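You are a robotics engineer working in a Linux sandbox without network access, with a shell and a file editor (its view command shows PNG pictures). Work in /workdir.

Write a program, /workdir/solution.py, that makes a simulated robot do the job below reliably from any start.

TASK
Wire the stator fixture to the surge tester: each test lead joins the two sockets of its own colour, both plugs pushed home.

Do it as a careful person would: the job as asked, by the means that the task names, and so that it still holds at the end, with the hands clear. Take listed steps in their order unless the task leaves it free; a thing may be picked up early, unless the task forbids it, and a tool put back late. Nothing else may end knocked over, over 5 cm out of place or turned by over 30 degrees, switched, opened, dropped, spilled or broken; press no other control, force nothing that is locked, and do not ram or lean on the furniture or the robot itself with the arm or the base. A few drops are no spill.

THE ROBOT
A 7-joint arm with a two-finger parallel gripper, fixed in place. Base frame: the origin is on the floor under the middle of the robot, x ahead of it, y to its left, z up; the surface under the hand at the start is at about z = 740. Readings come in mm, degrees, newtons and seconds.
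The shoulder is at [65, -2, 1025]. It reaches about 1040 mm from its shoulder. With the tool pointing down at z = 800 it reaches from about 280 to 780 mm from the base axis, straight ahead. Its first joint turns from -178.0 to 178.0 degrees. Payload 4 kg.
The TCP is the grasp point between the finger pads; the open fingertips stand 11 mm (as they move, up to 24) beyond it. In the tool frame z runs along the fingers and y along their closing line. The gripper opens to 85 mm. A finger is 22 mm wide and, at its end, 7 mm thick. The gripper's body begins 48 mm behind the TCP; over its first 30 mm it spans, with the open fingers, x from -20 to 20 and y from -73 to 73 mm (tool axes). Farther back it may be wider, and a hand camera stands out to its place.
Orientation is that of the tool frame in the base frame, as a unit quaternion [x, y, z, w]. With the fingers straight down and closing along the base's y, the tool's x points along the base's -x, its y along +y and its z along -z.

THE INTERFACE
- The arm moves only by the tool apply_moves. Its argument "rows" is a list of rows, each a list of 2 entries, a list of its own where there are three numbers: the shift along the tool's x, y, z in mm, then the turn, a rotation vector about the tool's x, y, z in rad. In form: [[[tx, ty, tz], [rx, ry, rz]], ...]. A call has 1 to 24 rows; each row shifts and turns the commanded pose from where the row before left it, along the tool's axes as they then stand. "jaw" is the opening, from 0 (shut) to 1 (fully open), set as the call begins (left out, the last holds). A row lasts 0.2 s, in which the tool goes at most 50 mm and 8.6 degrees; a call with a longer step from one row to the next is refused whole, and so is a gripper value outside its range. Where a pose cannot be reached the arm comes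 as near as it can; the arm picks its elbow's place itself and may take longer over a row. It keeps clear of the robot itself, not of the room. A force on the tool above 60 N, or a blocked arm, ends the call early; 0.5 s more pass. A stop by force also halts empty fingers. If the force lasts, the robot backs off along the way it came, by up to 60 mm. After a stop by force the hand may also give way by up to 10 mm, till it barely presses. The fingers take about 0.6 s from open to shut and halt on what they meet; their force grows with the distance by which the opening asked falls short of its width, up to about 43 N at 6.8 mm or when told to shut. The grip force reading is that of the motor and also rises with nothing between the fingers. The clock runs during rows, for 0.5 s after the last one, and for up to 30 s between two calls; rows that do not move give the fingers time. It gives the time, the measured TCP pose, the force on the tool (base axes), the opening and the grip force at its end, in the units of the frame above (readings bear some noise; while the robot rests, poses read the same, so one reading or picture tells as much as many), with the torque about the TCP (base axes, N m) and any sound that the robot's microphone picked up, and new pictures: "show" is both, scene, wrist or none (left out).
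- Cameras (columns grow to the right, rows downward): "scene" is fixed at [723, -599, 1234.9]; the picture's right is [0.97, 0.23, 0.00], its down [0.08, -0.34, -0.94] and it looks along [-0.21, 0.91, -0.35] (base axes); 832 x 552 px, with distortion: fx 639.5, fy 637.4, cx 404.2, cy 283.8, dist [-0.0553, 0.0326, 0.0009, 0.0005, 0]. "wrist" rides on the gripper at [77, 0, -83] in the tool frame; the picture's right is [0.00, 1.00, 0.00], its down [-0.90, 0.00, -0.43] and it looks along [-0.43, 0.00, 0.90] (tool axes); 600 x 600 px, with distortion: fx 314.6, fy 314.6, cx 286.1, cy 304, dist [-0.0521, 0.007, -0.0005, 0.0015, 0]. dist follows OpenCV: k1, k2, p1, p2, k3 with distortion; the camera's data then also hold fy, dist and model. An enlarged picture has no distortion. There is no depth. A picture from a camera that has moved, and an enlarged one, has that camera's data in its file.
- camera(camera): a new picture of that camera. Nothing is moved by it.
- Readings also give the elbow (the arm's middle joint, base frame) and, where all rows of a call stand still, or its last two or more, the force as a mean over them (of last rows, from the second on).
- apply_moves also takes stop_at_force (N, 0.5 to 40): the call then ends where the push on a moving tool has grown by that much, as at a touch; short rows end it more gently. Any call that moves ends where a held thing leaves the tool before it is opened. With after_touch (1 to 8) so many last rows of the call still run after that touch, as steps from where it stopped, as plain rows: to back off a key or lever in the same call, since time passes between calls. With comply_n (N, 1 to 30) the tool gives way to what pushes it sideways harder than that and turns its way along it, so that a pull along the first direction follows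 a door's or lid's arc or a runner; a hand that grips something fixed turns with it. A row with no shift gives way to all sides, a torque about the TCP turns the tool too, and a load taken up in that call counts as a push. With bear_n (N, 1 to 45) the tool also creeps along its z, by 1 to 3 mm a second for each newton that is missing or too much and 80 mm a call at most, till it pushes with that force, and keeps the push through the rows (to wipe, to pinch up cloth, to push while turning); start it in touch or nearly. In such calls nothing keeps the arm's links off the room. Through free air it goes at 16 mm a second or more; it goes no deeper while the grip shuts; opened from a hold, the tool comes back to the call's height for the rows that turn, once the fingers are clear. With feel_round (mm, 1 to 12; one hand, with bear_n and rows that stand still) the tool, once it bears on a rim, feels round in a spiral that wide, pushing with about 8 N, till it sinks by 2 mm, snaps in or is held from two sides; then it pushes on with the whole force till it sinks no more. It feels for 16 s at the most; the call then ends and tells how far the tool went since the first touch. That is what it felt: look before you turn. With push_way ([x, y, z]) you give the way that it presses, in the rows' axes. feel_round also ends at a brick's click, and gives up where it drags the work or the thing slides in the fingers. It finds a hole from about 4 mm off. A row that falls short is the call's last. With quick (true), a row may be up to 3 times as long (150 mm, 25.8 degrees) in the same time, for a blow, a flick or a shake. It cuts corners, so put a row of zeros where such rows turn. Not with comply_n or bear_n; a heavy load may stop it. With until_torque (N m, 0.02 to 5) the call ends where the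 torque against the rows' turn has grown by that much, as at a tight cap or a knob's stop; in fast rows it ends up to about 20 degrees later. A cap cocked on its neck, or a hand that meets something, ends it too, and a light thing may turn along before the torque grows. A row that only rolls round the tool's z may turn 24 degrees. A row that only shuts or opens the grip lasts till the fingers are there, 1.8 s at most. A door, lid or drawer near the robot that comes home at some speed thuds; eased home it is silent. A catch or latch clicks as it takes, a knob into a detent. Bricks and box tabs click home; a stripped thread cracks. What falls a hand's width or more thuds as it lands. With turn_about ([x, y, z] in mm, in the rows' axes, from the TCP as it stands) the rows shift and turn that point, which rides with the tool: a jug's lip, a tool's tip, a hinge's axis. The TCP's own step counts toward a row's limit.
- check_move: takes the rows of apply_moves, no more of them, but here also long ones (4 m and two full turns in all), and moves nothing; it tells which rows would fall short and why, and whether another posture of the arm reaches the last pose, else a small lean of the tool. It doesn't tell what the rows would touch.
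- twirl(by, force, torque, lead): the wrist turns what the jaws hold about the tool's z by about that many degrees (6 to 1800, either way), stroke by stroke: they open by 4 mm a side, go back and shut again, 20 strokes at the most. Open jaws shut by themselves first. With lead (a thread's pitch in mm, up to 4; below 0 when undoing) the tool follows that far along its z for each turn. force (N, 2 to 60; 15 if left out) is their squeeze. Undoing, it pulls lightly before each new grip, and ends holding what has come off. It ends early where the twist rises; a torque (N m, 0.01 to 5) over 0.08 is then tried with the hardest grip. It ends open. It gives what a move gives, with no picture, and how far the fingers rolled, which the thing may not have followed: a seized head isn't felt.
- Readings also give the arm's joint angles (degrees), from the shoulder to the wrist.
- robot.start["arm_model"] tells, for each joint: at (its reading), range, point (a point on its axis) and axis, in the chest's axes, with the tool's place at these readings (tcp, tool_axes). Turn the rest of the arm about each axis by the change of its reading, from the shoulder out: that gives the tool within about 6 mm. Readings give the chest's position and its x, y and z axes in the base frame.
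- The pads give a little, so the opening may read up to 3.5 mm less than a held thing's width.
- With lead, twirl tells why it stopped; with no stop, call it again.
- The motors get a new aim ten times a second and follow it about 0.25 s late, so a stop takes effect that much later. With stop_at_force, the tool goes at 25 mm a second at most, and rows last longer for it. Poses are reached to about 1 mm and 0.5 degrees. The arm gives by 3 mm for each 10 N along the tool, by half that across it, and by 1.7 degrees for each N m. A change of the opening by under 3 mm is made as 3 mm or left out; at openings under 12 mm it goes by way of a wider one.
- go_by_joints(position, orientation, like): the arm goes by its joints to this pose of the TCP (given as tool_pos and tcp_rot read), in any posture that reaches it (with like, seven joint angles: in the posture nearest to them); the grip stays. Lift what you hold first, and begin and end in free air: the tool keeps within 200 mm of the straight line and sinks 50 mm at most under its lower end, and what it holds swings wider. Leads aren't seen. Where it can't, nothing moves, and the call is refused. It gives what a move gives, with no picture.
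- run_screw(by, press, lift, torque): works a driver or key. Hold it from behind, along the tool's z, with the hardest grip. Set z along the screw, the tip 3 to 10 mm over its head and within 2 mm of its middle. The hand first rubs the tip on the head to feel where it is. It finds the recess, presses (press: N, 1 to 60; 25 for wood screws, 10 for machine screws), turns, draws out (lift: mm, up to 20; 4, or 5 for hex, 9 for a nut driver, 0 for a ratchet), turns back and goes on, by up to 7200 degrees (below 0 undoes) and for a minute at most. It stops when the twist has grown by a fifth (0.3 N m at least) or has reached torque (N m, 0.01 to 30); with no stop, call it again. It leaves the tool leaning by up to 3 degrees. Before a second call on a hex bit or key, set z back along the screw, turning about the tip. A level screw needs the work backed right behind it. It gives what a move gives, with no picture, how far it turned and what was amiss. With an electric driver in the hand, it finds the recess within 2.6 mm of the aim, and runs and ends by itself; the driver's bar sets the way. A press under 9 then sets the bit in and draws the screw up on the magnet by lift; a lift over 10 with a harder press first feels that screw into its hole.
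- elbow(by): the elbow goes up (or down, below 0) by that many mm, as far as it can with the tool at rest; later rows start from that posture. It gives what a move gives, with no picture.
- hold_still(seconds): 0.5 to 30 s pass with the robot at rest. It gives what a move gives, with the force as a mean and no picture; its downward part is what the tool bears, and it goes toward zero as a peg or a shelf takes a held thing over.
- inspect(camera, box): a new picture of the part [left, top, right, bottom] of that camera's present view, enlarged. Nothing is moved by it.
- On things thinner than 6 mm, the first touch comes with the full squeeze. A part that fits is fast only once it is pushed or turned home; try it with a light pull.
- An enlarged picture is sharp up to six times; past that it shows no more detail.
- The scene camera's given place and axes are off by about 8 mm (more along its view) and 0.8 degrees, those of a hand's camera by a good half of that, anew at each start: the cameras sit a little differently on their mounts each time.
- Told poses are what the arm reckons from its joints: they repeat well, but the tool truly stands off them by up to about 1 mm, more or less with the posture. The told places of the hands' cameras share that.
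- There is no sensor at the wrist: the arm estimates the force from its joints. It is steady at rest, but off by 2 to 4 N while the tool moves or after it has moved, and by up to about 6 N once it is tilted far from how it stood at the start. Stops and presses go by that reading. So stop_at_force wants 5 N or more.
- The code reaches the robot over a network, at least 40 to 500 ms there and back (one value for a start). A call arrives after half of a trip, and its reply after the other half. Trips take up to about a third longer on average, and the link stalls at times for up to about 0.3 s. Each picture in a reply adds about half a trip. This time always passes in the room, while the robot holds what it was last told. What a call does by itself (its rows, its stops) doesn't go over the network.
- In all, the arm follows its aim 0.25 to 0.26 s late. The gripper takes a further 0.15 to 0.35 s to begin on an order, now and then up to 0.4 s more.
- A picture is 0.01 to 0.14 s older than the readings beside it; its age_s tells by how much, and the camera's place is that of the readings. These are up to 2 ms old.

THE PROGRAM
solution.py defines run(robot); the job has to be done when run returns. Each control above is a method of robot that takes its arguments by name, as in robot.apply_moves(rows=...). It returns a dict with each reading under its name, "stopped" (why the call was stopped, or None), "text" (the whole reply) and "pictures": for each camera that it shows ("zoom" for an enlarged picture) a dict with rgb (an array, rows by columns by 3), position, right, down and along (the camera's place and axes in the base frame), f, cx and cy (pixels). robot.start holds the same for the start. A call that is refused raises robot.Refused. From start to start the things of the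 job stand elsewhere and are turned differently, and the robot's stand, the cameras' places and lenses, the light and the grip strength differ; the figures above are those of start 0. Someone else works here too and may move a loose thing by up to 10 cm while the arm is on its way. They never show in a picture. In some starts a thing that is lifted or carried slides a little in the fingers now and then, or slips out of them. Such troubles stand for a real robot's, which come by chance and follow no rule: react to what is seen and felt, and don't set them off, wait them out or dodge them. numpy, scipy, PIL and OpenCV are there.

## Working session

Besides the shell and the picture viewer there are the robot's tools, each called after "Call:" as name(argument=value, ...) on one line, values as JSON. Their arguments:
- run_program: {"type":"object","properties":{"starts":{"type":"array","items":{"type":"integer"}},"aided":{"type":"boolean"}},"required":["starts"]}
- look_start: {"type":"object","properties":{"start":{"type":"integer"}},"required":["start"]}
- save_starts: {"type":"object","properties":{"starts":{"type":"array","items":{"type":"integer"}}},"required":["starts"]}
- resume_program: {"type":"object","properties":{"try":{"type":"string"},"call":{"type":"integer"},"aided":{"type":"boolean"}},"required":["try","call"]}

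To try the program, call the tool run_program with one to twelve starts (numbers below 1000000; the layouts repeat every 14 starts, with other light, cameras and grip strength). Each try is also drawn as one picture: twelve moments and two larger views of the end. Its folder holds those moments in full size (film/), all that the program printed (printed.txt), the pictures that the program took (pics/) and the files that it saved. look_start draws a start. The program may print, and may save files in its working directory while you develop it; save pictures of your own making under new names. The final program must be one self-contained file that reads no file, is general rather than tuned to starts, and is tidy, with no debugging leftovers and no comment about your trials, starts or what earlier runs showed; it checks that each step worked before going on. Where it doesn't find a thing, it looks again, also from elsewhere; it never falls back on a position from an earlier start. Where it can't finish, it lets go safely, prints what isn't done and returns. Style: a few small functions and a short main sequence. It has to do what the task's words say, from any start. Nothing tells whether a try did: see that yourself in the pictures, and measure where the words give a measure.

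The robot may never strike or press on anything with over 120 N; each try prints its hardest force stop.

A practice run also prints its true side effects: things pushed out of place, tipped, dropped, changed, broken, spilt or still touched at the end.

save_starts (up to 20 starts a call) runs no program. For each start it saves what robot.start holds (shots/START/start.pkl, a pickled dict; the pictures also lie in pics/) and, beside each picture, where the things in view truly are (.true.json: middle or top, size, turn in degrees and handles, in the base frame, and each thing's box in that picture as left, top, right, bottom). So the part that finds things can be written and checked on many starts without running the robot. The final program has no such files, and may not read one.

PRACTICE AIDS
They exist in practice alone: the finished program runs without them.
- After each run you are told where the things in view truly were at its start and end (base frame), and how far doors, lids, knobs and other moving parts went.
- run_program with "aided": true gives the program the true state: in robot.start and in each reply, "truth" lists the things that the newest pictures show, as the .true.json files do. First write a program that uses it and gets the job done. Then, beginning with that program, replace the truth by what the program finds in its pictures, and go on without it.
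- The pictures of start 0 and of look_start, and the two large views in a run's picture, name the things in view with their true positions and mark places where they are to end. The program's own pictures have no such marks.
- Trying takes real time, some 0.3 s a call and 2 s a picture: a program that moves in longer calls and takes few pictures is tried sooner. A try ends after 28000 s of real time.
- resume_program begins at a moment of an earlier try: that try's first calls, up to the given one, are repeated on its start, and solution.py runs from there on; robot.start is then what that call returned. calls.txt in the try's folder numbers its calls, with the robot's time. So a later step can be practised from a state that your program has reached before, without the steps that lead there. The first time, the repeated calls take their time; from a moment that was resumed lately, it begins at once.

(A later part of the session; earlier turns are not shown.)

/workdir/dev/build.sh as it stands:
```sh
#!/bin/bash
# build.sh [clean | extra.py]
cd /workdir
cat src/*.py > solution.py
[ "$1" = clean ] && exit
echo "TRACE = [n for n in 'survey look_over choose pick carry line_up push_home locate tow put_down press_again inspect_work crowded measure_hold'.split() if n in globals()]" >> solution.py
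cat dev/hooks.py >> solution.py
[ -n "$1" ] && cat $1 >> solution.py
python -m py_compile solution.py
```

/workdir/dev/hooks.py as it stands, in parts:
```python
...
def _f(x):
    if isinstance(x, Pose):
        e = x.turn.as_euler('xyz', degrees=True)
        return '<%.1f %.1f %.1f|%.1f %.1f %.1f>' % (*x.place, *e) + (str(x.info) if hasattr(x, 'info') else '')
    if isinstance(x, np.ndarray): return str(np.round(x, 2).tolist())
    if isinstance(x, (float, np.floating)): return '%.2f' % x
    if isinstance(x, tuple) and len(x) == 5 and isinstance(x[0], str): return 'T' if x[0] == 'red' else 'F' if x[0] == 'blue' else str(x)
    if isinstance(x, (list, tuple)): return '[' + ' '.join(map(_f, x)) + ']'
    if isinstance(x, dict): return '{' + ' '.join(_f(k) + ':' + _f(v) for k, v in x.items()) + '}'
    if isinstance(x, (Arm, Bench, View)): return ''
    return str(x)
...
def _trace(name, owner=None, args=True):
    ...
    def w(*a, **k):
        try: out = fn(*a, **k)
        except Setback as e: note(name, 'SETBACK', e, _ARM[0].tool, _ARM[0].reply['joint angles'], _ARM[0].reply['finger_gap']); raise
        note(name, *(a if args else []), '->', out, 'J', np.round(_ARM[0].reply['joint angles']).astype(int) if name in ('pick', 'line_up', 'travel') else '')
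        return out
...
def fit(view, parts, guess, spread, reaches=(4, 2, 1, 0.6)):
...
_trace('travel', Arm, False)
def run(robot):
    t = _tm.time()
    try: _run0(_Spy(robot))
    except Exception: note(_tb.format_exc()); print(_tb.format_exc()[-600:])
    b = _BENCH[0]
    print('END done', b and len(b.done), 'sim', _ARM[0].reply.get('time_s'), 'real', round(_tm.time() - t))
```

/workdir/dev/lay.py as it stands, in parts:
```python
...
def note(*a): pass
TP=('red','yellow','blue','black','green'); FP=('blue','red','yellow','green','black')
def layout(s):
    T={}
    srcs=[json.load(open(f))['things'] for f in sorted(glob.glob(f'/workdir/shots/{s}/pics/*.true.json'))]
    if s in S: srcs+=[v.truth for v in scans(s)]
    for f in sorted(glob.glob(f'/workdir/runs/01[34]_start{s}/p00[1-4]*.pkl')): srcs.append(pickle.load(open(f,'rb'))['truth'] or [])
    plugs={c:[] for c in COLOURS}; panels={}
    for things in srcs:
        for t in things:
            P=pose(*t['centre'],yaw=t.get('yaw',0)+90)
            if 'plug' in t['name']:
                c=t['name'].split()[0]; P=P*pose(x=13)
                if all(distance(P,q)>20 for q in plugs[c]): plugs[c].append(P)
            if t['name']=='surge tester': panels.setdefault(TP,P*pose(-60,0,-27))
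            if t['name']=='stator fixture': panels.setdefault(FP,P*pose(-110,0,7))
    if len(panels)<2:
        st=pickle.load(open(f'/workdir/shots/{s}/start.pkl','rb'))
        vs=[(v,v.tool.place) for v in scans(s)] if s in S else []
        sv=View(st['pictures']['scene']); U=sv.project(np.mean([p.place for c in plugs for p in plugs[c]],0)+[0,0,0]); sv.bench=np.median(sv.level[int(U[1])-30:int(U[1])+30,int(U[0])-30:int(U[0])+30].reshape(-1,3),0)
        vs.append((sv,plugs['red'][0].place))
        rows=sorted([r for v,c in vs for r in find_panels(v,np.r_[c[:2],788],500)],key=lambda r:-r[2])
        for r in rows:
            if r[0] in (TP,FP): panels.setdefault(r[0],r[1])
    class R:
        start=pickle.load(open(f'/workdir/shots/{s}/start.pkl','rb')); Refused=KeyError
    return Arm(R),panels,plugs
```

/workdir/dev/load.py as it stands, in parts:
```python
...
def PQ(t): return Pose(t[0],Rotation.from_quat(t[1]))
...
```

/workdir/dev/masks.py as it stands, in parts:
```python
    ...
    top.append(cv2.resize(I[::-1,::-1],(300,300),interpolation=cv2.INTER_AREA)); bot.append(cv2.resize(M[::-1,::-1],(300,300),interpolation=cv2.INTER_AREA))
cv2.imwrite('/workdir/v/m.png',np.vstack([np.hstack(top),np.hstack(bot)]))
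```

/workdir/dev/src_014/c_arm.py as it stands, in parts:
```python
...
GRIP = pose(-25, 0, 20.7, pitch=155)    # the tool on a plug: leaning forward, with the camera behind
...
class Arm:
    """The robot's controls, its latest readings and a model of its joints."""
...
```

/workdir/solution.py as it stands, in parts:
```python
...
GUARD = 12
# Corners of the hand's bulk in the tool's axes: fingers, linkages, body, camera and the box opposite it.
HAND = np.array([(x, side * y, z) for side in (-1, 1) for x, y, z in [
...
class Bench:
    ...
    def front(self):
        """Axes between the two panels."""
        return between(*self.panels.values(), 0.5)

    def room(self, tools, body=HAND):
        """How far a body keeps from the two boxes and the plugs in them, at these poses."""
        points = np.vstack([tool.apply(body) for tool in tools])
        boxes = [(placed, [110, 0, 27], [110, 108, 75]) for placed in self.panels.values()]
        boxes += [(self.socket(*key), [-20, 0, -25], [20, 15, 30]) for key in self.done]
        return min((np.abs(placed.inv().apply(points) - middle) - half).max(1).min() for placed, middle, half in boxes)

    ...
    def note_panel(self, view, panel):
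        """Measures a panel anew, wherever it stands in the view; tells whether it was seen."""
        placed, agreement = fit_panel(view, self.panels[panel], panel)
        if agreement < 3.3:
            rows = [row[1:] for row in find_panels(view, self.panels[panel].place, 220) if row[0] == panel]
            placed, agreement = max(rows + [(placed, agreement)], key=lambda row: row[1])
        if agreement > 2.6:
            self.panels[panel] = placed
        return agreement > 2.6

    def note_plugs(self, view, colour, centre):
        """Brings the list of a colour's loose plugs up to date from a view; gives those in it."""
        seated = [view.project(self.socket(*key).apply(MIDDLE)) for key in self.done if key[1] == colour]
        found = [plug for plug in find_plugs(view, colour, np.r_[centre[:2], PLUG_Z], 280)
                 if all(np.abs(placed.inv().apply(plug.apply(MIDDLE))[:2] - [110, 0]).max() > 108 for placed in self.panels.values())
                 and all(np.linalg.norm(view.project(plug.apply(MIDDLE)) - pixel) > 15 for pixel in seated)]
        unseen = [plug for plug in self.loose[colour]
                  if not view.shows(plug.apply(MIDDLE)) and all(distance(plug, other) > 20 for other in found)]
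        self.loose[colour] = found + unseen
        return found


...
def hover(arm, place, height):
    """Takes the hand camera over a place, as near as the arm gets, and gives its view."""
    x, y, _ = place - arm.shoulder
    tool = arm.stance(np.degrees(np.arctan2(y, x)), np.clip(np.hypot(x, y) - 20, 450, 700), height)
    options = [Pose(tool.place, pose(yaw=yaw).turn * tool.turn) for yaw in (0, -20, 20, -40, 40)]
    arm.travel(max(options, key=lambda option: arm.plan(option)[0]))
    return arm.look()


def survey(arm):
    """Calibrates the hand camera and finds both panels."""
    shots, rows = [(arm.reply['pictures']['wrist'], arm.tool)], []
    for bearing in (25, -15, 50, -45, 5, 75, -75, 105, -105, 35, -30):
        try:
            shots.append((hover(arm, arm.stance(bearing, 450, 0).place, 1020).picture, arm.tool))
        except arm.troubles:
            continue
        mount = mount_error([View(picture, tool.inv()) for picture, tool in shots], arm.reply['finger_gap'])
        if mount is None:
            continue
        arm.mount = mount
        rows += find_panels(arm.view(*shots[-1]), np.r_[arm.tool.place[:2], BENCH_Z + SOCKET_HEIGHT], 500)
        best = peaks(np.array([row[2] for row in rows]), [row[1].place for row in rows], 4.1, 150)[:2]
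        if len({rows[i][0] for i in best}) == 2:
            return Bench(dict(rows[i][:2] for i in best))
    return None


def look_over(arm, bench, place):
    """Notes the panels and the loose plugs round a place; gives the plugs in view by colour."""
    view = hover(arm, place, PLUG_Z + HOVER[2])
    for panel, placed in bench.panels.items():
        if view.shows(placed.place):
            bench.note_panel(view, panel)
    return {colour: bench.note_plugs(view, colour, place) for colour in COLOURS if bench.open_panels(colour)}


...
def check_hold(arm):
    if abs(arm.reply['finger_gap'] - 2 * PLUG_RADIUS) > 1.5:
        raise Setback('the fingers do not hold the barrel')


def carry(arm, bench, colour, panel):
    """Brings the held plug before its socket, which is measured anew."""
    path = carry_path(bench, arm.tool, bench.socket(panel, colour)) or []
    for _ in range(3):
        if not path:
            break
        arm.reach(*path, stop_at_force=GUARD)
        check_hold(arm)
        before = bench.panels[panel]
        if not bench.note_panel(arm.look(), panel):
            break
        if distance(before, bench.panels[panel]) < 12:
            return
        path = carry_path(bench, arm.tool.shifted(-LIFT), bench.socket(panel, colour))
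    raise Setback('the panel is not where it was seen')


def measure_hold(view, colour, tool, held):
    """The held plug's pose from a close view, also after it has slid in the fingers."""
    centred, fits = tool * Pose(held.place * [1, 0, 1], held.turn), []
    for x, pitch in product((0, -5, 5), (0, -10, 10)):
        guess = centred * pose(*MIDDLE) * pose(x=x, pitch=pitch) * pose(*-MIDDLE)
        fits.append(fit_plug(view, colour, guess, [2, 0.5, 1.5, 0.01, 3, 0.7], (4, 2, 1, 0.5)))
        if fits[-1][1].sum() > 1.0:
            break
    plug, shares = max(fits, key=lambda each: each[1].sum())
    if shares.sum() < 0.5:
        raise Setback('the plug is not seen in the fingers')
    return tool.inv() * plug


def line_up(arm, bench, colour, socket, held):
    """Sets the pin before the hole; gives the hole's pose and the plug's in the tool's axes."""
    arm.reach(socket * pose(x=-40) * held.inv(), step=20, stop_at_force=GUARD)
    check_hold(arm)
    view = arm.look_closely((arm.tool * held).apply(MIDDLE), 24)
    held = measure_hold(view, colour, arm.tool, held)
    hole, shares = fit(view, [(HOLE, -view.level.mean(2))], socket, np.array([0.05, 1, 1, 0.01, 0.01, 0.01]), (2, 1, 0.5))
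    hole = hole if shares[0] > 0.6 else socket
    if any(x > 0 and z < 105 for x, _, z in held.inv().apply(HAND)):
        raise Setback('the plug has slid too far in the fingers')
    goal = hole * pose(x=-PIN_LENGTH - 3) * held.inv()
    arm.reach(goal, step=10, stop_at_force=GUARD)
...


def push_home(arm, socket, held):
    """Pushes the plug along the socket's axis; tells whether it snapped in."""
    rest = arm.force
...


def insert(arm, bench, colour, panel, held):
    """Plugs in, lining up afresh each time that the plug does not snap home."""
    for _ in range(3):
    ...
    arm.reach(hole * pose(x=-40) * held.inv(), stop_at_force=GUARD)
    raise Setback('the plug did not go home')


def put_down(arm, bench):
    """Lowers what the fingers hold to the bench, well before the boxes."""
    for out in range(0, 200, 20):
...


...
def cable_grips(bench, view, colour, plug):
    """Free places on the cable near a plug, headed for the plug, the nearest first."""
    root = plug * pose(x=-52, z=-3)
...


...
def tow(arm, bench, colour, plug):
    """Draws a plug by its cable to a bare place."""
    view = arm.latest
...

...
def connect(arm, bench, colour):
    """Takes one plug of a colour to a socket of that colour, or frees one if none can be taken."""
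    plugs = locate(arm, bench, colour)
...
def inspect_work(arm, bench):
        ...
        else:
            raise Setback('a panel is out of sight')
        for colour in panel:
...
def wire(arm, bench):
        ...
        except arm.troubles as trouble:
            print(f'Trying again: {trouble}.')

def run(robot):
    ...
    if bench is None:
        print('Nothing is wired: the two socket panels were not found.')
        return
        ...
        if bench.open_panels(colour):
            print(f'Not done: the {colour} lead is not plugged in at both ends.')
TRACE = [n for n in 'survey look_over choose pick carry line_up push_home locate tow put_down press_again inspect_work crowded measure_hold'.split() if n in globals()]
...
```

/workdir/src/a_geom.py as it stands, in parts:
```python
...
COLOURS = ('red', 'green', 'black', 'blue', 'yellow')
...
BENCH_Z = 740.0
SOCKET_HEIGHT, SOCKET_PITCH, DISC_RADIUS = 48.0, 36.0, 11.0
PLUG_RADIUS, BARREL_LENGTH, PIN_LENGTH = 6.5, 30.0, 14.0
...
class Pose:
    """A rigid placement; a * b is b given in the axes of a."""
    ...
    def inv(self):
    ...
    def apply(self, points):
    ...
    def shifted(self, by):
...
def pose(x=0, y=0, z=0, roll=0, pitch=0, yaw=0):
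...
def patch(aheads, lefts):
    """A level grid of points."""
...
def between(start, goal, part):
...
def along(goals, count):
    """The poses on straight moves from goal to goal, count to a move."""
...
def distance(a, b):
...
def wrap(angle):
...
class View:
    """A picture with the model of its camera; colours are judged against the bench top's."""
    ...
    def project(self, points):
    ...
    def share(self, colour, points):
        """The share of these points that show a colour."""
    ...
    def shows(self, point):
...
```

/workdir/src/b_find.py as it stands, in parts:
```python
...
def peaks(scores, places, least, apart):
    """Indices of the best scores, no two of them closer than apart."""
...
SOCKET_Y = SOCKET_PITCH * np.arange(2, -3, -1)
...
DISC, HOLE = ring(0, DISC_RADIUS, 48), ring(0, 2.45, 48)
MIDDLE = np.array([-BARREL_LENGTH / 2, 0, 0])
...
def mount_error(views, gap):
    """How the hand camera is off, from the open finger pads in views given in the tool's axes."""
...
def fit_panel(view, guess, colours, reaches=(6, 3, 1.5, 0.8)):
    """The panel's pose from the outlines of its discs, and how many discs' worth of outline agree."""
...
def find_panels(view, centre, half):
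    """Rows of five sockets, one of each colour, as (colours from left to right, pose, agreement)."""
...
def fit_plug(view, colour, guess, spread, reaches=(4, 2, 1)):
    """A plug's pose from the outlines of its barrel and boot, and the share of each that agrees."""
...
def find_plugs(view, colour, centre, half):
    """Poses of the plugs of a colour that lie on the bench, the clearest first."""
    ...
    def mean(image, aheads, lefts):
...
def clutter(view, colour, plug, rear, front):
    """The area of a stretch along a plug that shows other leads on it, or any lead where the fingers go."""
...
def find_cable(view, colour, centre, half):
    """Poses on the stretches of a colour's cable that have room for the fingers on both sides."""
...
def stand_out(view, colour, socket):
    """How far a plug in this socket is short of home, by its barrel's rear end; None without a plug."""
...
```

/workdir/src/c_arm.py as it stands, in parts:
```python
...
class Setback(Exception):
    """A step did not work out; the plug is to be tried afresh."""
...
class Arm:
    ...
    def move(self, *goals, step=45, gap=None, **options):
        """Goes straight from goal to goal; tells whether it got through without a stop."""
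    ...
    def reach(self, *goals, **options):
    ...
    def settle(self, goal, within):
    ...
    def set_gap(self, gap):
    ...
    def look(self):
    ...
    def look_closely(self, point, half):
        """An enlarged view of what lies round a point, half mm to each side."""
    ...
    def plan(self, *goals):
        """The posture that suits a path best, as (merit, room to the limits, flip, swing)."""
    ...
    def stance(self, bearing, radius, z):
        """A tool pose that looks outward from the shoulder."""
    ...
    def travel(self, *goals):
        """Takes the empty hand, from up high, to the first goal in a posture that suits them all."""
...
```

```bash
cd /workdir && cat > src/d_job.py <<'E'


# ---------------------------------------------------------------- what is known of the bench

UP = np.array([0, 0, 1.0])
PLUG_Z = BENCH_Z + PLUG_RADIUS
HOVER, LIFT, HANG = 190 * UP, 70 * UP, 440 * UP
OPEN_GAP = 18
GUARD = 12
CLEAR = 12
# Corners of the hand's bulk in the tool's axes: fingers, linkages, body, camera and the box opposite it.
HAND = np.array([(x, side * y, z) for side in (-1, 1) for x, y, z in [
    (-11, 16, 22), (11, 16, 22), (-14, 41, -25), (14, 41, -25), (-11, 53, -45), (11, 53, -45), (-9, 65, -66),
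    (9, 65, -66), (-30, 43, -80), (30, 43, -80), (0, 50, -110), (96, 25, -80), (96, 25, -110), (76, 45, -136),
    (-57, 17, -76), (-57, 17, -116)]], float)
LOADED_HAND = np.vstack([HAND, GRIP.inv().apply(PIN_LENGTH * np.eye(3)[:1])])


class Bench:
    """The panels, the loose plugs, the sockets that are done and the places that were tried."""

    def __init__(self, panels):
        self.panels = panels
        self.loose = {colour: [] for colour in COLOURS}
        self.done, self.tried = set(), []

    def socket(self, panel, colour):
        return self.panels[panel] * pose(y=SOCKET_Y[panel.index(colour)])

    def open_panels(self, colour):
        return [panel for panel in self.panels if (panel, colour) not in self.done]

    def front(self):
        """Axes between the two panels."""
        return between(*self.panels.values(), 0.5)

    def room(self, tools, body=HAND, but=None):
        """How far a body keeps from the two boxes and the plugs in them, at these poses."""
        points = np.vstack([tool.apply(body) for tool in tools])
        boxes = [(placed, [110, 0, 27], [110, 108, 75]) for placed in self.panels.values()]
        boxes += [(self.socket(*key), [-20, 0, -25], [20, 12, 32]) for key in self.done if key != but]
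        return min((np.abs(placed.inv().apply(points) - middle) - half).max(1).min() for placed, middle, half in boxes)

    def way_in(self, panel, colour, grip):
        """The tool's poses above, before and at a socket, rolled as far as the hand needs for room."""
        ways = {roll: [self.socket(panel, colour) * pose(roll=roll) * pose(x, 0, z) * grip for x, z in [(-40, 65), (-40, 0), (0, 0)]]
                for roll in range(-24, 25, 8)}
        return ways[max(ways, key=lambda roll: min(5, self.room(along(ways[roll], 4), but=(panel, colour))) - abs(roll) / 24)]

    def worth_a_try(self, placed):
        return sum(distance(placed, other) < 8 for other in self.tried) < 2

    def note_panel(self, view, panel):
        """Measures a panel anew, wherever it stands in the view; tells whether it was seen."""
        placed, agreement = fit_panel(view, self.panels[panel], panel)
        if agreement < 3.3:
            rows = [row[1:] for row in find_panels(view, self.panels[panel].place, 220) if row[0] == panel]
            placed, agreement = max(rows + [(placed, agreement)], key=lambda row: row[1])
        if agreement > 2.6:
            self.panels[panel] = placed
        return agreement > 2.6

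    def note_plugs(self, view, colour, centre):
        """Brings the list of a colour's loose plugs up to date from a view; gives those in it."""
        seated = [view.project(self.socket(*key).apply(MIDDLE)) for key in self.done if key[1] == colour]
        found = [plug for plug in find_plugs(view, colour, np.r_[centre[:2], PLUG_Z], 280)
                 if all(np.abs(placed.inv().apply(plug.apply(MIDDLE))[:2] - [110, 0]).max() > 108 for placed in self.panels.values())
                 and all(np.linalg.norm(view.project(plug.apply(MIDDLE)) - pixel) > 15 for pixel in seated)]
        found = found[:len(self.open_panels(colour))]
        unseen = [plug for plug in self.loose[colour]
                  if not view.shows(plug.apply(MIDDLE)) and all(distance(plug, other) > 20 for other in found)]
        self.loose[colour] = (found + unseen)[:len(self.open_panels(colour))]
        return found


# ---------------------------------------------------------------- looking

def hover(arm, place, height=PLUG_Z + HOVER[2]):
    """Takes the hand camera over a place, as near as the arm gets, and gives its view."""
    x, y, _ = place - arm.shoulder
    tool = arm.stance(np.degrees(np.arctan2(y, x)), np.clip(np.hypot(x, y) - 20, 360, 700), height)
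    options = [Pose(tool.place, pose(yaw=yaw).turn * tool.turn) for yaw in (0, -20, 20, -40, 40)]
    arm.travel(max(options, key=lambda option: arm.plan(option)[0]))
    return arm.look()


def survey(arm):
    """Calibrates the hand camera and finds both panels."""
    shots, rows = [(arm.reply['pictures']['wrist'], arm.tool)], []
    for bearing in (25, -15, 50, -45, 5, 75, -75, 105, -105, 35, -30):
        try:
            shots.append((hover(arm, arm.stance(bearing, 495, 0).place, 1020).picture, arm.tool))
        except arm.troubles:
            continue
        mount = mount_error([View(picture, tool.inv()) for picture, tool in shots], arm.reply['finger_gap'])
        if mount is None:
            continue
        arm.mount = mount
        rows += find_panels(arm.view(*shots[-1]), np.r_[arm.tool.place[:2], BENCH_Z + SOCKET_HEIGHT], 500)
        best = peaks(np.array([row[2] for row in rows]), [row[1].place for row in rows], 4.1, 150)[:2]
        if len({rows[i][0] for i in best}) == 2:
            return Bench(dict(rows[i][:2] for i in best))
    return None


def look_over(arm, bench, place):
    """Notes the panels and the loose plugs round a place; gives the plugs in view by colour."""
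    view = hover(arm, place)
    for panel, placed in bench.panels.items():
        if view.shows(placed.place):
            bench.note_panel(view, panel)
    return {colour: bench.note_plugs(view, colour, place) for colour in COLOURS if bench.open_panels(colour)}


def search_places(bench):
    return [bench.front().apply(np.array([x, y, 0.0])) for x, y in
            [(-140, 280), (-140, 0), (-140, -280), (-140, -500), (-280, -200), (-280, 200), (-140, 450)]]


# ---------------------------------------------------------------- choosing and taking a plug

def carry_path(bench, start, goal):
    """The tool's poses from start round the boxes to goal; None without a way."""
    front = bench.front()
    for lane in (np.inf, -80, -120, -160, -200):
        turns = [tool.shifted(front.turn.apply([min(0, lane - front.inv().apply(tool.place)[0]), 0, 0])) for tool in (start, goal)]
        path = [start, *turns, goal]
        if bench.room(along(path, 24), LOADED_HAND) > min(15, bench.room([start, goal], LOADED_HAND) - 2):
            return path
    return None


def route(bench, colour, plug, panel, grip, back):
    """The tool's poses from above a plug, by way of a place behind it, to its socket; None without room."""
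    way_in, behind = bench.way_in(panel, colour, grip), plug * pose(x=-back) * grip
    path = carry_path(bench, behind.shifted(LIFT), way_in[0])
    if path and bench.room([plug * grip, behind]) > 4 and bench.room(way_in) > 0:
        return [(plug * grip).shifted(HOVER), plug * grip, behind, *path, way_in[-1]]
    return None


def way_down(view, colour, plug):
    """How far behind its grip the fingers can come down astride a plug; None if nowhere."""
    return next((back for back in range(0, 50, 4) if clutter(view, colour, plug, -29 - back, -1 - back) < CLEAR), None)


def choose(arm, bench, colour, plugs):
    """The plug to take next, its panel, the grip and the route; None if no plug can be taken."""
    options = []
    for plug, panel in product(filter(bench.worth_a_try, plugs), bench.open_panels(colour)):
        back = way_down(arm.latest, colour, plug)
        covered = back != 0 or clutter(arm.latest, colour, plug, -29, 30) > CLEAR
        for grip in (GRIP, STEEP_GRIP) * (back is not None):
            poses = route(bench, colour, plug, panel, grip, back + 30 * covered)
            merit, room, _, _ = arm.plan(*poses) if poses else (0, 0, 0, 0)
            if room > 3:
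                options.append((merit - 0.1 * distance(plug, poses[-1]) - 20 * covered, plug, panel, grip, poses))
                break
    return max(options, key=lambda option: option[0])[1:] if options else None


def find_choice(arm, bench, colour):
    """Looks at the known plugs of a colour, then for missing ones, till one can be taken."""
    known = [plug.place for plug in sorted(bench.loose[colour], key=lambda plug: distance(plug, bench.front()))]
    for count, place in enumerate(known + search_places(bench)):
        if count >= len(known) and len(bench.loose[colour]) == len(bench.open_panels(colour)):
            break
        with suppress(Setback):
            if choice := choose(arm, bench, colour, look_over(arm, bench, place)[colour]):
                return choice
    return None


def check_hold(arm):
    if abs(arm.reply['finger_gap'] - 2 * PLUG_RADIUS) > 1.5:
        raise Setback('the fingers do not hold the barrel')


def take(arm, plug, grip, back=0, slant=0):
    """Comes down astride a plug, slides up to its barrel and grips it; gives its pose in the tool's axes."""
    way = [plug * pose(-back - slant * z, 0, z) * grip for z in (45, 12, 0)]
    arm.reach(*way[:2], step=25, gap=OPEN_GAP)
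    arm.settle(way[1], 0.7)
    arm.move(way[2], plug * grip, step=4, stop_at_force=10)
    held = arm.tool.inv() * plug
    arm.set_gap(0)
    check_hold(arm)
    return held


def pick(arm, bench, colour, plug, grip):
    """Has a close look at a loose plug and takes it, from behind where another lead is in the way."""
    bench.tried.append(plug)
    arm.reach((plug * grip).shifted(55 * UP), gap=OPEN_GAP)
    view = arm.look_closely(plug.apply(1.5 * MIDDLE), 55)
    found = [each for each in find_plugs(view, colour, plug.apply(MIDDLE), 60) if distance(each, plug) < 15]
    plug, shares = fit_plug(view, colour, (found + [plug])[0], [3, 3, 0.3, 0.01, 0.5, 5])
    back = way_down(view, colour, plug)
    if shares[0] < 0.4 or back is None:
        raise Setback('the plug does not lie as it was seen')
    covered = back > 0 or clutter(view, colour, plug, -29, 30) > CLEAR
    note('cover', back, covered)
    held = take(arm, plug, grip, back, covered)
    if covered:
        arm.move(*(plug * pose(-back - x, 0, z) * grip for x, z in [(25, 3), (55, 40)]), stop_at_force=GUARD)
    return held


def put_down(arm, bench):
    """Lowers what the fingers hold to the bench, well before the boxes."""
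    for out in range(0, 200, 20):
        spot = arm.tool.shifted(bench.front().turn.apply([-out, 0, 0]))
        drop = (BENCH_Z + 3 - spot.apply(HAND)[:, 2].min()) * UP
        if bench.room([spot.shifted(drop)], LOADED_HAND) > 30:
            break
    arm.move(spot, stop_at_force=GUARD)
    arm.move(arm.tool.shifted(min(drop[2], 0) * UP), stop_at_force=8)


@contextmanager
def handling(arm, bench):
    """Ends a step with the fingers open and the hand up; after a setback, what they hold is put down first."""
    try:
        yield
    except arm.troubles:
        if 1.5 < arm.reply['finger_gap'] < OPEN_GAP - 1:
            put_down(arm, bench)
        raise
    finally:
        arm.set_gap(OPEN_GAP)
        back = -25 * arm.tool.turn.apply([0, 0, 1]) * [1, 1, 0]
        rise = max(0, PLUG_Z + HOVER[2] + GRIP.place[2] - arm.tool.place[2])
        arm.move(arm.tool.shifted(back + min(rise, 40) * UP), arm.tool.shifted(2 * back + rise * UP), step=30)


# ---------------------------------------------------------------- plugging in

def carry(arm, bench, colour, panel, held):
    """Brings the held plug above and before its socket, which is measured anew."""
    for _ in range(3):
        lifted = arm.tool.shifted(max(0, PLUG_Z + LIFT[2] - (arm.tool * held).place[2]) * UP)
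        path = carry_path(bench, lifted, bench.way_in(panel, colour, held.inv())[0])
        if not path:
            break
        arm.reach(*path, stop_at_force=GUARD)
        check_hold(arm)
        before = bench.panels[panel]
        if not bench.note_panel(arm.look(), panel):
            break
        if distance(before, bench.panels[panel]) < 12:
            return
    raise Setback('the panel is not where it was seen')


def measure_hold(view, colour, tool, held):
    """The held plug's pose from a close view, also after it has slid in the fingers."""
    centred, fits = tool * Pose(held.place * [1, 0, 1], held.turn), []
    for x, pitch in product((0, -5, 5), (0, -10, 10)):
        guess = centred * pose(*MIDDLE) * pose(x=x, pitch=pitch) * pose(*-MIDDLE)
        fits.append(fit_plug(view, colour, guess, [2, 0.5, 1.5, 0.01, 3, 0.7], (4, 2, 1, 0.5)))
        if fits[-1][1].sum() > 1.0:
            break
    plug, shares = max(fits, key=lambda each: each[1].sum())
    if shares.sum() < 0.5:
        raise Setback('the plug is not seen in the fingers')
    return tool.inv() * plug


def line_up(arm, bench, colour, panel, held):
    """Sets the pin before the hole; gives the hole's pose and the plug's in the tool's axes."""
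    _, before, home = bench.way_in(panel, colour, held.inv())
    socket = home * held
    arm.reach(before, step=20, stop_at_force=GUARD)
    check_hold(arm)
    view = arm.look_closely((arm.tool * held).apply(MIDDLE), 24)
    held = measure_hold(view, colour, arm.tool, held)
    hole, shares = fit(view, [(HOLE, -view.level.mean(2))], socket, np.array([0.05, 1, 1, 0.01, 0.01, 0.01]), (2, 1, 0.5))
    hole = hole if shares[0] > 0.6 else socket
    if bench.room([hole * held.inv()]) < -3:
        raise Setback('the plug has slid too far in the fingers')
    goal = hole * pose(x=-PIN_LENGTH - 3) * held.inv()
    arm.reach(goal, step=10, stop_at_force=GUARD)
    arm.settle(goal, 0.4)
    return hole, held


def push_home(arm, socket, held):
    """Pushes the plug along the socket's axis; tells whether it snapped in."""
    rest = arm.force
    for _ in range(24):
        depth = (socket.inv() * arm.tool * held).place[0]
        push = socket.turn.inv().apply(rest - arm.force)[0]
        note('push', (socket.inv() * arm.tool * held), socket.turn.inv().apply(rest - arm.force), arm.reply.get('heard'), arm.reply['finger_gap'])
        snapped = 'snap' in str(arm.reply.get('heard'))
        if snapped or push > 30 or depth > 3 or (depth < -10 and push > 14):
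            break
        arm.move(between(arm.tool, socket * pose(x=depth) * held.inv(), 0.7).shifted(socket.turn.apply([2, 0, 0])))
    arm.move(arm.tool.shifted(socket.turn.apply([-0.3 * max(0, push), 0, 0])))
    return snapped


def pull_out(arm, socket, held):
    arm.reach(socket * pose(x=-24) * held.inv(), step=3, stop_at_force=38)
    note('pulled', arm.force, arm.tool)
    check_hold(arm)


def insert(arm, bench, colour, panel, held):
    """Plugs in, lining up afresh each time that the plug does not snap home."""
    for _ in range(3):
        hole, held = line_up(arm, bench, colour, panel, held)
        if push_home(arm, hole, held):
            bench.done.add((panel, colour))
            return
        pull_out(arm, hole, held)
    raise Setback('the plug did not go home')


def unplug(arm, bench, colour, panel, *then, out=0):
    """Takes a plug out of its socket, in a posture that suits the poses then; gives its pose in the tool's axes."""
    above, _, home = bench.way_in(panel, colour, GRIP)
    arm.travel(above.shifted(LIFT), home, above, *then)
    arm.reach(above, gap=OPEN_GAP)
    bench.note_panel(arm.look(), panel)
    socket = bench.way_in(panel, colour, GRIP)[-1] * GRIP.inv()
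    held = take(arm, socket * pose(x=-out), GRIP)
    bench.done.discard((panel, colour))
    pull_out(arm, socket, held)
    return held


# ---------------------------------------------------------------- freeing a plug that lies badly

def bare_spots(arm, bench, view, colour, centre):
    """Poses near centre in which a plug would lie free and within reach, as (merit, pose), the best first."""
    spots = []
    for shift in patch(range(-120, 121, 20), range(-120, 121, 20)):
        spot = centre.shifted(shift)
        if 440 < np.linalg.norm((spot.place - arm.shoulder)[:2]) < 760 and bench.room([spot], patch((-30, 30), (0,))) > 60:
            area = spot.apply(patch(range(-70, 41, 4), range(-40, 41, 4)))
            tries = sum(distance(spot, other) < 30 for other in bench.tried)
            spots.append((view.share('bench', area) + view.share(colour, area) - distance(spot, centre) / 1500 - tries / 20, spot))
    return sorted(spots, key=lambda spot: -spot[0])


def spot_beside(arm, bench, colour):
    """A bare place beside the wiring, the panel next to it and the tool's poses that lay a hanging plug there."""
    options = []
    for panel, placed in bench.panels.items():
        side = np.sign(bench.front().inv().apply(placed.place)[1])
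        centre = placed * pose(-130, 170 * side, PLUG_RADIUS - SOCKET_HEIGHT)
        with suppress(Setback):
            for merit, spot in bare_spots(arm, bench, hover(arm, centre.place), colour, centre)[:12:3]:
                stroke = [spot.shifted(HANG) * pose(x=90) * GRIP, spot.shifted(0.55 * HANG) * pose(x=-20) * GRIP]
                if arm.plan(*stroke, bench.way_in(panel, colour, GRIP)[0])[1] > 3:
                    options.append((merit - distance(spot, bench.socket(panel, colour)) / 3000, spot, panel, stroke))
    if not options:
        raise Setback('no bare place for the lead')
    return max(options, key=lambda option: option[0])[1:]


def lay_out_again(arm, bench, colour):
    """Unplugs a half-wired lead, lifts it clear of the others, lays its free end beside them and plugs in again."""
    spot, panel, stroke = spot_beside(arm, bench, colour)
    seat = next(each for each in bench.panels if (each, colour) in bench.done)
    bench.tried.append(spot)
    with handling(arm, bench):
        held = unplug(arm, bench, colour, seat, *stroke, bench.way_in(panel, colour, GRIP)[0])
        out = arm.tool.shifted(bench.panels[seat].turn.apply([-60, 0, 40]))
        arm.reach(out, out.shifted(HOVER), stroke[0], stop_at_force=GUARD)
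        SNAP(arm)
        bench.loose[colour] = [spot]
        arm.reach(stroke[1], stop_at_force=GUARD)
        SNAP(arm)
        carry(arm, bench, colour, panel, held)
        SNAP(arm)
        insert(arm, bench, colour, panel, held)


def cable_grips(bench, view, colour, plug):
    """Free places on the cable near a plug, headed for the plug, the nearest first."""
    root = plug * pose(x=-52, z=-3)
    grips = [grip * pose(yaw=180 * ((grip.inv() * plug).place[0] < 0)) for grip in find_cable(view, colour, root.place, 150)]
    return sorted(filter(bench.worth_a_try, grips), key=lambda grip: distance(grip, root) + abs(wrap(grip.heading - plug.heading)) / 3)


def tow(arm, bench, colour, plug):
    """Draws a plug by its cable to a bare place."""
    view = hover(arm, plug.apply(3 * MIDDLE))
    for grip in cable_grips(bench, view, colour, plug)[:12]:
        heading = grip.heading + np.clip(wrap(bench.front().heading - grip.heading), -100, 100)
        spots = [spot for _, spot in bare_spots(arm, bench, view, colour, pose(*grip.place, yaw=heading)) if distance(spot, plug) > 40]
        for spot, pitch, yaw in product(spots[:9:4], (180, 160, 200), (0, 180)):
            hand = pose(pitch=pitch) * pose(z=-25, yaw=yaw)
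            path = [(grip * hand).shifted(HOVER), grip * hand, grip * pose(-20, 0, 10) * hand, grip * pose(-20, 0, 60) * hand,
                    spot * pose(-20, 0, 60) * hand, spot * pose(-50, 0, 4) * hand]
            if bench.room(along(path, 6)) > 5 and arm.plan(*path)[1] > 3:
                bench.tried.append(grip)
                arm.travel(*path)
                with handling(arm, bench):
                    arm.reach(path[1].shifted(20 * UP), gap=OPEN_GAP)
                    arm.move(path[1].shifted(-2 * UP), step=4, stop_at_force=8)
                    arm.set_gap(0)
                    note('towing', grip, spot, pitch, yaw, arm.tool, arm.reply['finger_gap'], arm.force)
                    arm.reach(*path[2:], stop_at_force=GUARD)
                return
    raise Setback('no part of the lead can be taken')


# ---------------------------------------------------------------- the job

def connect(arm, bench, colour):
    """Takes one plug of a colour to a socket of that colour, or frees one if none can be taken."""
    if choice := find_choice(arm, bench, colour):
        plug, panel, grip, poses = choice
        arm.travel(*poses)
        with handling(arm, bench):
            held = pick(arm, bench, colour, plug, grip)
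            carry(arm, bench, colour, panel, held)
            insert(arm, bench, colour, panel, held)
        bench.loose[colour].remove(plug)
    elif len(bench.open_panels(colour)) == 1:
        lay_out_again(arm, bench, colour)
    else:
        tow(arm, bench, colour, (bench.loose[colour] + [bench.front() * pose(-100, 0, PLUG_RADIUS - SOCKET_HEIGHT)])[0])


def inspect_work(arm, bench):
    """Looks which sockets hold a plug, and plugs in again any plug that stands out."""
    for panel in bench.panels:
        for x, y in [(-70, 0), (-130, 70), (-130, -70)]:
            look_over(arm, bench, bench.panels[panel].apply(np.array([x, y, 0.0])))
            view = arm.look_closely(bench.panels[panel].place, 125)
            if bench.note_panel(view, panel):
                break
        else:
            raise Setback('a panel is out of sight')
        outs = {colour: stand_out(view, colour, bench.socket(panel, colour)) for colour in panel}
        note('seats', panel, outs, [key[1] for key in bench.done if key[0] == panel])
        bench.done = {key for key in bench.done if key[0] != panel} | {(panel, colour) for colour in panel if outs[colour] is not None}
        for colour, out in outs.items():
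            if out is not None and out > 0.4:
                with handling(arm, bench):
                    insert(arm, bench, colour, panel, unplug(arm, bench, colour, panel, out=out + 2))


def next_colour(bench, attempts):
    """A half-wired lead first, then from the middle outward; a lead that keeps failing waits its turn."""
    def rank(colour):
        nearest = min([distance(plug, bench.front()) for plug in bench.loose[colour]], default=np.inf)
        return attempts[colour] // 8, len(bench.open_panels(colour)), nearest

    return min((colour for colour in COLOURS if bench.open_panels(colour) and attempts[colour] < 16), key=rank, default=None)


def wire(arm, bench):
    attempts, in_doubt = dict.fromkeys(COLOURS, 0), False
    for place in search_places(bench)[:3]:
        with suppress(*arm.troubles):
            look_over(arm, bench, place)
    for _ in range(45):
        try:
            if in_doubt or next_colour(bench, attempts) is None:
                in_doubt = False
                inspect_work(arm, bench)
            colour = next_colour(bench, attempts)
            if colour is None:
                return
            attempts[colour] += 1
            in_doubt = True
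            connect(arm, bench, colour)
            in_doubt = False
        except arm.troubles as trouble:
            print(f'Trying again: {trouble}.')


def run(robot):
    arm = Arm(robot)
    bench = survey(arm)
    if bench is None:
        print('Nothing is wired: the two socket panels were not found.')
        return
    wire(arm, bench)
    for colour in COLOURS:
        if bench.open_panels(colour):
            print(f'Not done: the {colour} lead is not plugged in at both ends.')
E
sed -i "s/'survey look_over choose pick carry line_up push_home locate tow put_down press_again inspect_work crowded measure_hold'/'survey look_over choose pick carry line_up push_home tow put_down unplug lay_out_again spot_beside measure_hold'/" dev/build.sh
python - <<'E'
p='/workdir/dev/hooks.py'; s=open(p).read()
s=s.replace("    if isinstance(x, (list, tuple)): return","    if isinstance(x, list) and len(x) > 5 and isinstance(x[0], Pose): return '[route]'\n    if isinstance(x, (list, tuple)): return")
s=s.replace("def run(robot):","""def SNAP(arm):
    _N[0] += 1; n = 'p%03d_scene' % _N[0]; note('PIC', n, arm.tool, arm.force)
    cv2.imwrite(n + '.jpg', np.ascontiguousarray(arm.robot.camera(camera='scene')['pictures']['scene']['rgb'][..., ::-1]))
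def run(robot):""")
open(p,'w').write(s)
E
cat > /tmp/t15.py <<'E'
exec(open('/workdir/dev/lay.py').read())
import time
L=pickle.load(open('/workdir/dev/layouts.pkl','rb'))
class R:
    start=pickle.load(open(f'/workdir/shots/0/start.pkl','rb')); Refused=KeyError
for s,(panels,plugs) in L.items():
    if len(panels)<2: continue
    R.start=pickle.load(open(f'/workdir/shots/{s}/start.pkl','rb')); arm=Arm(R)
    b=Bench({k:PQ(panels[k]) for k in (TP,FP)}); txt=''; t=time.time()
    for c in ('red','green','black','blue','yellow'):
        for p in map(PQ,plugs[c]):
            for k in (TP,FP):
                r=[g for g,G in ((25,GRIP),(15,STEEP_GRIP)) if (r:=route(b,c,p,k,G,0)) and arm.plan(*r)[1]>3]
                if 25 not in r: txt+=' %s>%s:%s'%(c,'T' if k==TP else 'F',r)
        b.done|={(TP,c),(FP,c)}
    print(s,txt,'%.1f'%(time.time()-t))
E
python /tmp/t15.py
```

```text
0  0.9
1  0.9
2  green>T:[15] green>F:[15] 0.9
3  0.9
4  1.1
5  green>T:[15] green>F:[15] 1.0
7  1.0
9  red>T:[15] red>F:[15] red>T:[15] red>F:[15] 1.0
10  1.0
11  green>T:[15] green>F:[15] green>T:[15] green>F:[15] 1.0
12  1.0
13  1.0
```

```bash
cd /workdir && cat > dev/resume.py <<'E'
import sys,pickle,glob,re
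# resume.py run_name call [python statement] -> /tmp/extra.py, state taken from the last picture before that call
d,call=sys.argv[1],int(sys.argv[2]); s=int(d.split('start')[1])
names=[m[2] for l in open(f'/workdir/runs/{d}/log.txt') if (m:=re.search(r' c(\d+) PIC (p\d+_\w+)',l)) and int(m[1])<=call and 'scene' not in m[2]]
p=pickle.load(open(f'/workdir/runs/{d}/{names[-1]}.pkl','rb')); st=pickle.load(open(f'/workdir/shots/{s%14}/start.pkl','rb'))
L=lambda t:'Pose(%s, Rotation.from_quat(%s))'%(t[0].tolist(),t[1].tolist())
open('/tmp/extra.py','w').write(f'''
def _run0(robot):
    robot.start = dict(robot.start); robot.start.setdefault('arm_model', {st['arm_model']!r}); robot.start.setdefault('chest position', {list(st['chest position'])!r})
    arm = Arm(robot); arm.mount = {L(p['mount'])}
    arm.reply = robot.hold_still(seconds=0.5)
    bench = Bench({{{', '.join('%r: %s'%(k,L(v)) for k,v in p['panels'].items())}}}); bench.done = {p['done']!r} or set()
    {sys.argv[3] if len(sys.argv)>3 else 'wire(arm, bench)'}
''')
print(names[-1],len(p['done']))
E
python dev/resume.py 014_start0 314 "[connect(arm, bench, 'blue') for _ in range(3) if bench.open_panels('blue')]" && dev/build.sh /tmp/extra.py && sed -n '312,316p' runs/014_start0/calls.txt | cut -c1-100
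```

```text
p051_hover 7
312 451.9 s check_move
313 453.9 s apply_moves
314 454.0 s camera
315 455.6 s check_move
316 456.6 s apply_moves
```

Call:
resume_program(try="014_start0", call=314, aided=true)

```text
start 0: the program ran to its end; ended at 618 s after 80 calls; force stops 0; side effects: none; picture: runs/015_start0/film.png
truly, at the start (base frame, mm): blue test lead middle [242.0, 443.0, 744.0]; blue test plug middle [260.0, 560.0, 746.0], turned -23.0 degrees; blue test plug middle [315.0, 536.0, 746.0], turned -23.0 degrees; green test lead middle [259.0, 372.0, 744.0]; green test plug middle [354.0, 443.0, 747.0], turned -68.0 degrees; green test plug middle [376.0, 388.0, 746.0], turned -68.0 degrees; red test lead middle [381.0, 233.0, 743.0]; red test plug middle [421.0, 344.0, 746.0], turned -34.0 degrees; red test plug middle [470.0, 310.0, 746.0], turned -34.0 degrees; black test lead middle [530.0, 119.0, 743.0]; black test plug middle [598.0, 215.0, 746.0], turned -50.0 degrees; black test plug middle [637.0, 169.0, 746.0], turned -50.0 degrees; yellow test lead middle [736.0, 99.0, 743.0]; yellow test plug middle [845.0, 145.0, 746.0], turned -82.0 degrees; yellow test plug middle [853.0, 85.0, 746.0], turned -82.0 degrees; surge tester middle [529.0, 482.0, 815.0], turned -45.0 degrees
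truly, at the end (base frame, mm): blue test lead middle [504.0, 316.0, 778.0]; blue test plug middle [479.0, 432.0, 788.0], turned -45.0 degrees; blue test plug middle [624.0, 331.0, 788.0], turned 139.0 degrees; green test lead middle [556.0, 268.0, 784.0]; green test plug middle [705.0, 259.0, 788.0], turned -42.0 degrees; green test plug middle [530.0, 381.0, 788.0], turned -45.0 degrees; red test lead middle [488.0, 336.0, 766.0]; red test plug middle [428.0, 483.0, 788.0], turned -44.0 degrees; red test plug middle [651.0, 307.0, 788.0], turned -42.0 degrees; black test lead middle [567.0, 261.0, 767.0]; black test plug middle [504.0, 406.0, 788.0], turned -44.0 degrees; black test plug middle [732.0, 236.0, 788.0], turned -42.0 degrees; yellow test lead middle [736.0, 99.0, 743.0]; yellow test plug middle [845.0, 145.0, 746.0], turned -82.0 degrees; yellow test plug middle [853.0, 85.0, 746.0], turned -82.0 degrees; surge tester middle [529.0, 482.0, 815.0], turned -45.0 degrees
END done 8 sim 617.8 real 349
```

```bash
cd /workdir && cat > dev/brief.sh <<'E'
#!/bin/bash
grep -vE ' push <|  fit | look_over  |travel ->|  elbow| PIC |HEARD snap|line_up  |measure_hold|carry  .*None|go_by|cover 0 False' $1/log.txt | sed -E 's/\|-?[0-9.]+ -?[0-9.]+ /|/g; s/ J *$//; s/ +/ /g; s/\.[0-9]([ |>])/\1/g; s/<-2[0-9] 0 2[0-9]\|-?180> \[route\]//' | cut -c1-${2:-170}
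E
dev/brief.sh runs/015_start0 200; ls runs/015_start0/*.jpg | xargs -n1 basename | tr '\n' ' '
```

```text
 460 c5 choose blue [<443 400 746|129>(1.32, 0.81)] -> None
 469 c12 spot_beside blue -> [<274 468 746|44> T [<320 514 1207|-135> <242 436 1009|-135>]]
 495 c22 HEARD pop
 497 c22 pulled [-0.8, 0.7, -0.4] <451 405 808|-135>
 497 c22 unplug blue T <320 514 1207|-135> <242 436 1009|-135> <440 393 873|-135> -> <-14 0 29|-179>
 559 c47 push_home <486 439 788|44> <-17 0 31|179> -> True
 562 c49 lay_out_again blue -> None
 565 c52 choose blue [<315 564 746|97>(1.33, 0.96)] -> [<315 564 746|97>(1.33, 0.96) F ]
 575 c60 pick blue <315 564 746|97>(1.33, 0.96) <-25 0 20|180> -> <-14 0 29|180> J [21, 72, -69, 95, 79, 44, 166]
 613 c78 push_home <631 339 788|48> <-15 0 30|179> -> True
p001_hover.jpg p002_hover.jpg p003_hover.jpg p004_unplug.jpg p005_scene.jpg p006_scene.jpg p007_carry.jpg p008_scene.jpg p009_line_up.jpg p010_hover.jpg p011_pick.jpg p012_carry.jpg p013_line_up.jpg 
```

```bash
cd /workdir && cat > dev/jm.py <<'E'
import sys,glob,cv2,numpy as np
# jm.py cols width run:n ... : montage of saved pictures (wrist ones upright and cropped, scene ones cropped)
import pickle
cols,size=int(sys.argv[1]),int(sys.argv[2]); t=[]; d=None
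for a in sys.argv[3:]:
    if ':' in a: d,a=a.split(':')
    if a=='end': f=sorted(glob.glob('/workdir/runs/%s/film/*.png'%d))[-1]; im=cv2.imread(f)
    else:
        f=glob.glob('/workdir/runs/%s/p%03d_*.jpg'%(d,int(a)))[0]; im=cv2.imread(f)
        if 'scene' not in f:
            im=np.ascontiguousarray(pickle.load(open(f[:-3]+'pkl','rb'))['picture']['rgb'][...,::-1]) if any(k in f for k in ('hover','carry','unplug','inspect')) else im
            im=(im[:400] if any(k in f for k in ('hover','carry','unplug')) else im[:int(im.shape[1]*2/3)] if 'inspect' in f else cv2.copyMakeBorder(im,0,0,0,im.shape[0]//2,0))[::-1,::-1]
    im=cv2.resize(im,(size,size*2//3),interpolation=cv2.INTER_AREA); im=np.clip(im*(150/max(60,np.percentile(im,70))),0,255).astype(np.uint8)
    cv2.putText(im,d.split('start')[1]+' '+f.split('/')[-1][:-4],(3,14),0,.5,(0,255,255),1); t.append(im)
while len(t)%cols: t.append(t[0]*0)
cv2.imwrite('/workdir/v/m.png',np.vstack([np.hstack(t[i:i+cols]) for i in range(0,len(t),cols)]))
E
python dev/jm.py 3 540 015_start0:1 5 6 8 10 end
```

```text
(no output)
```

View /workdir/v/m.png

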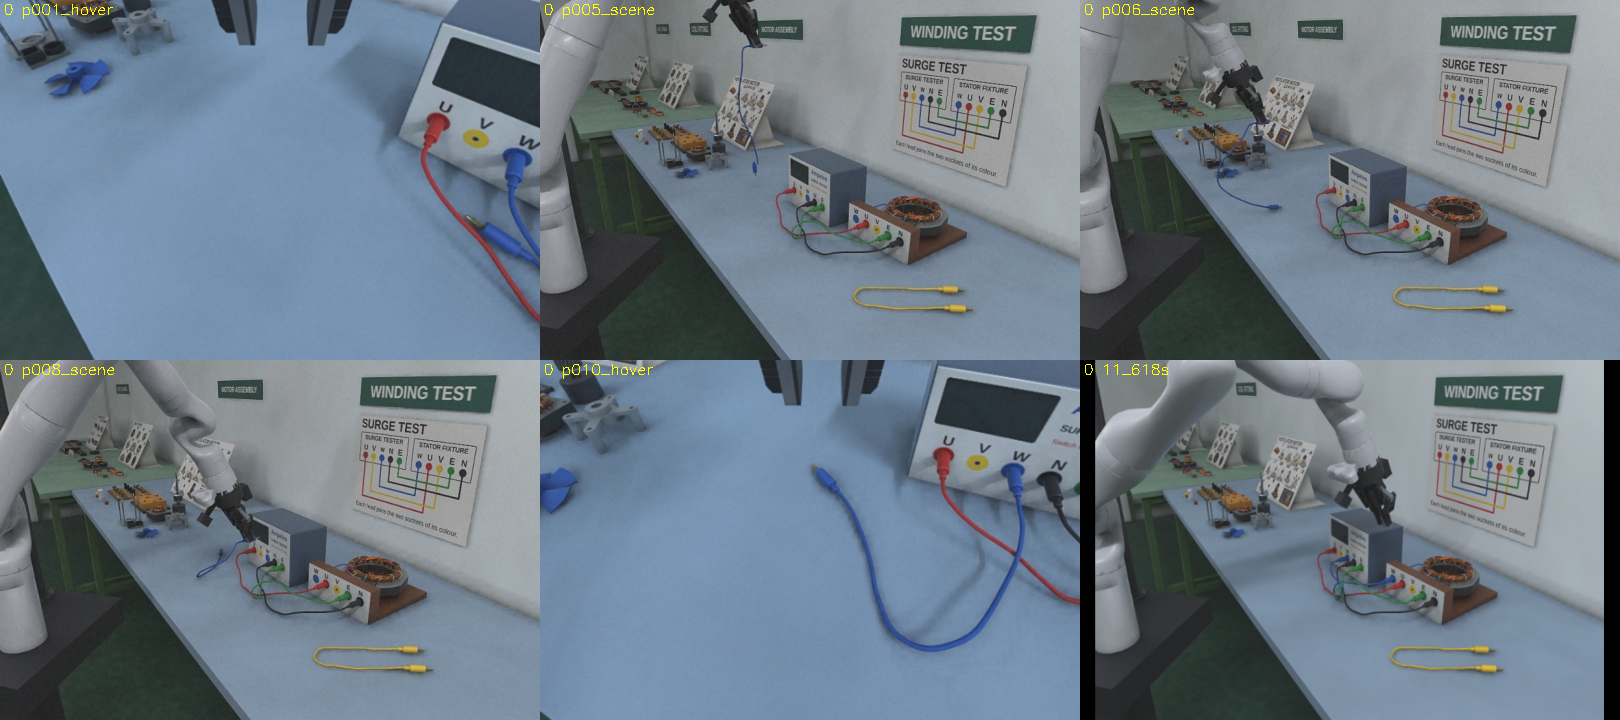

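```bash
cd /workdir && df -h . | tail -1; du -sh runs; dev/build.sh
```

```text
/dev/vda        252G  2.6G   79G   4% /
1.1G	runs
```

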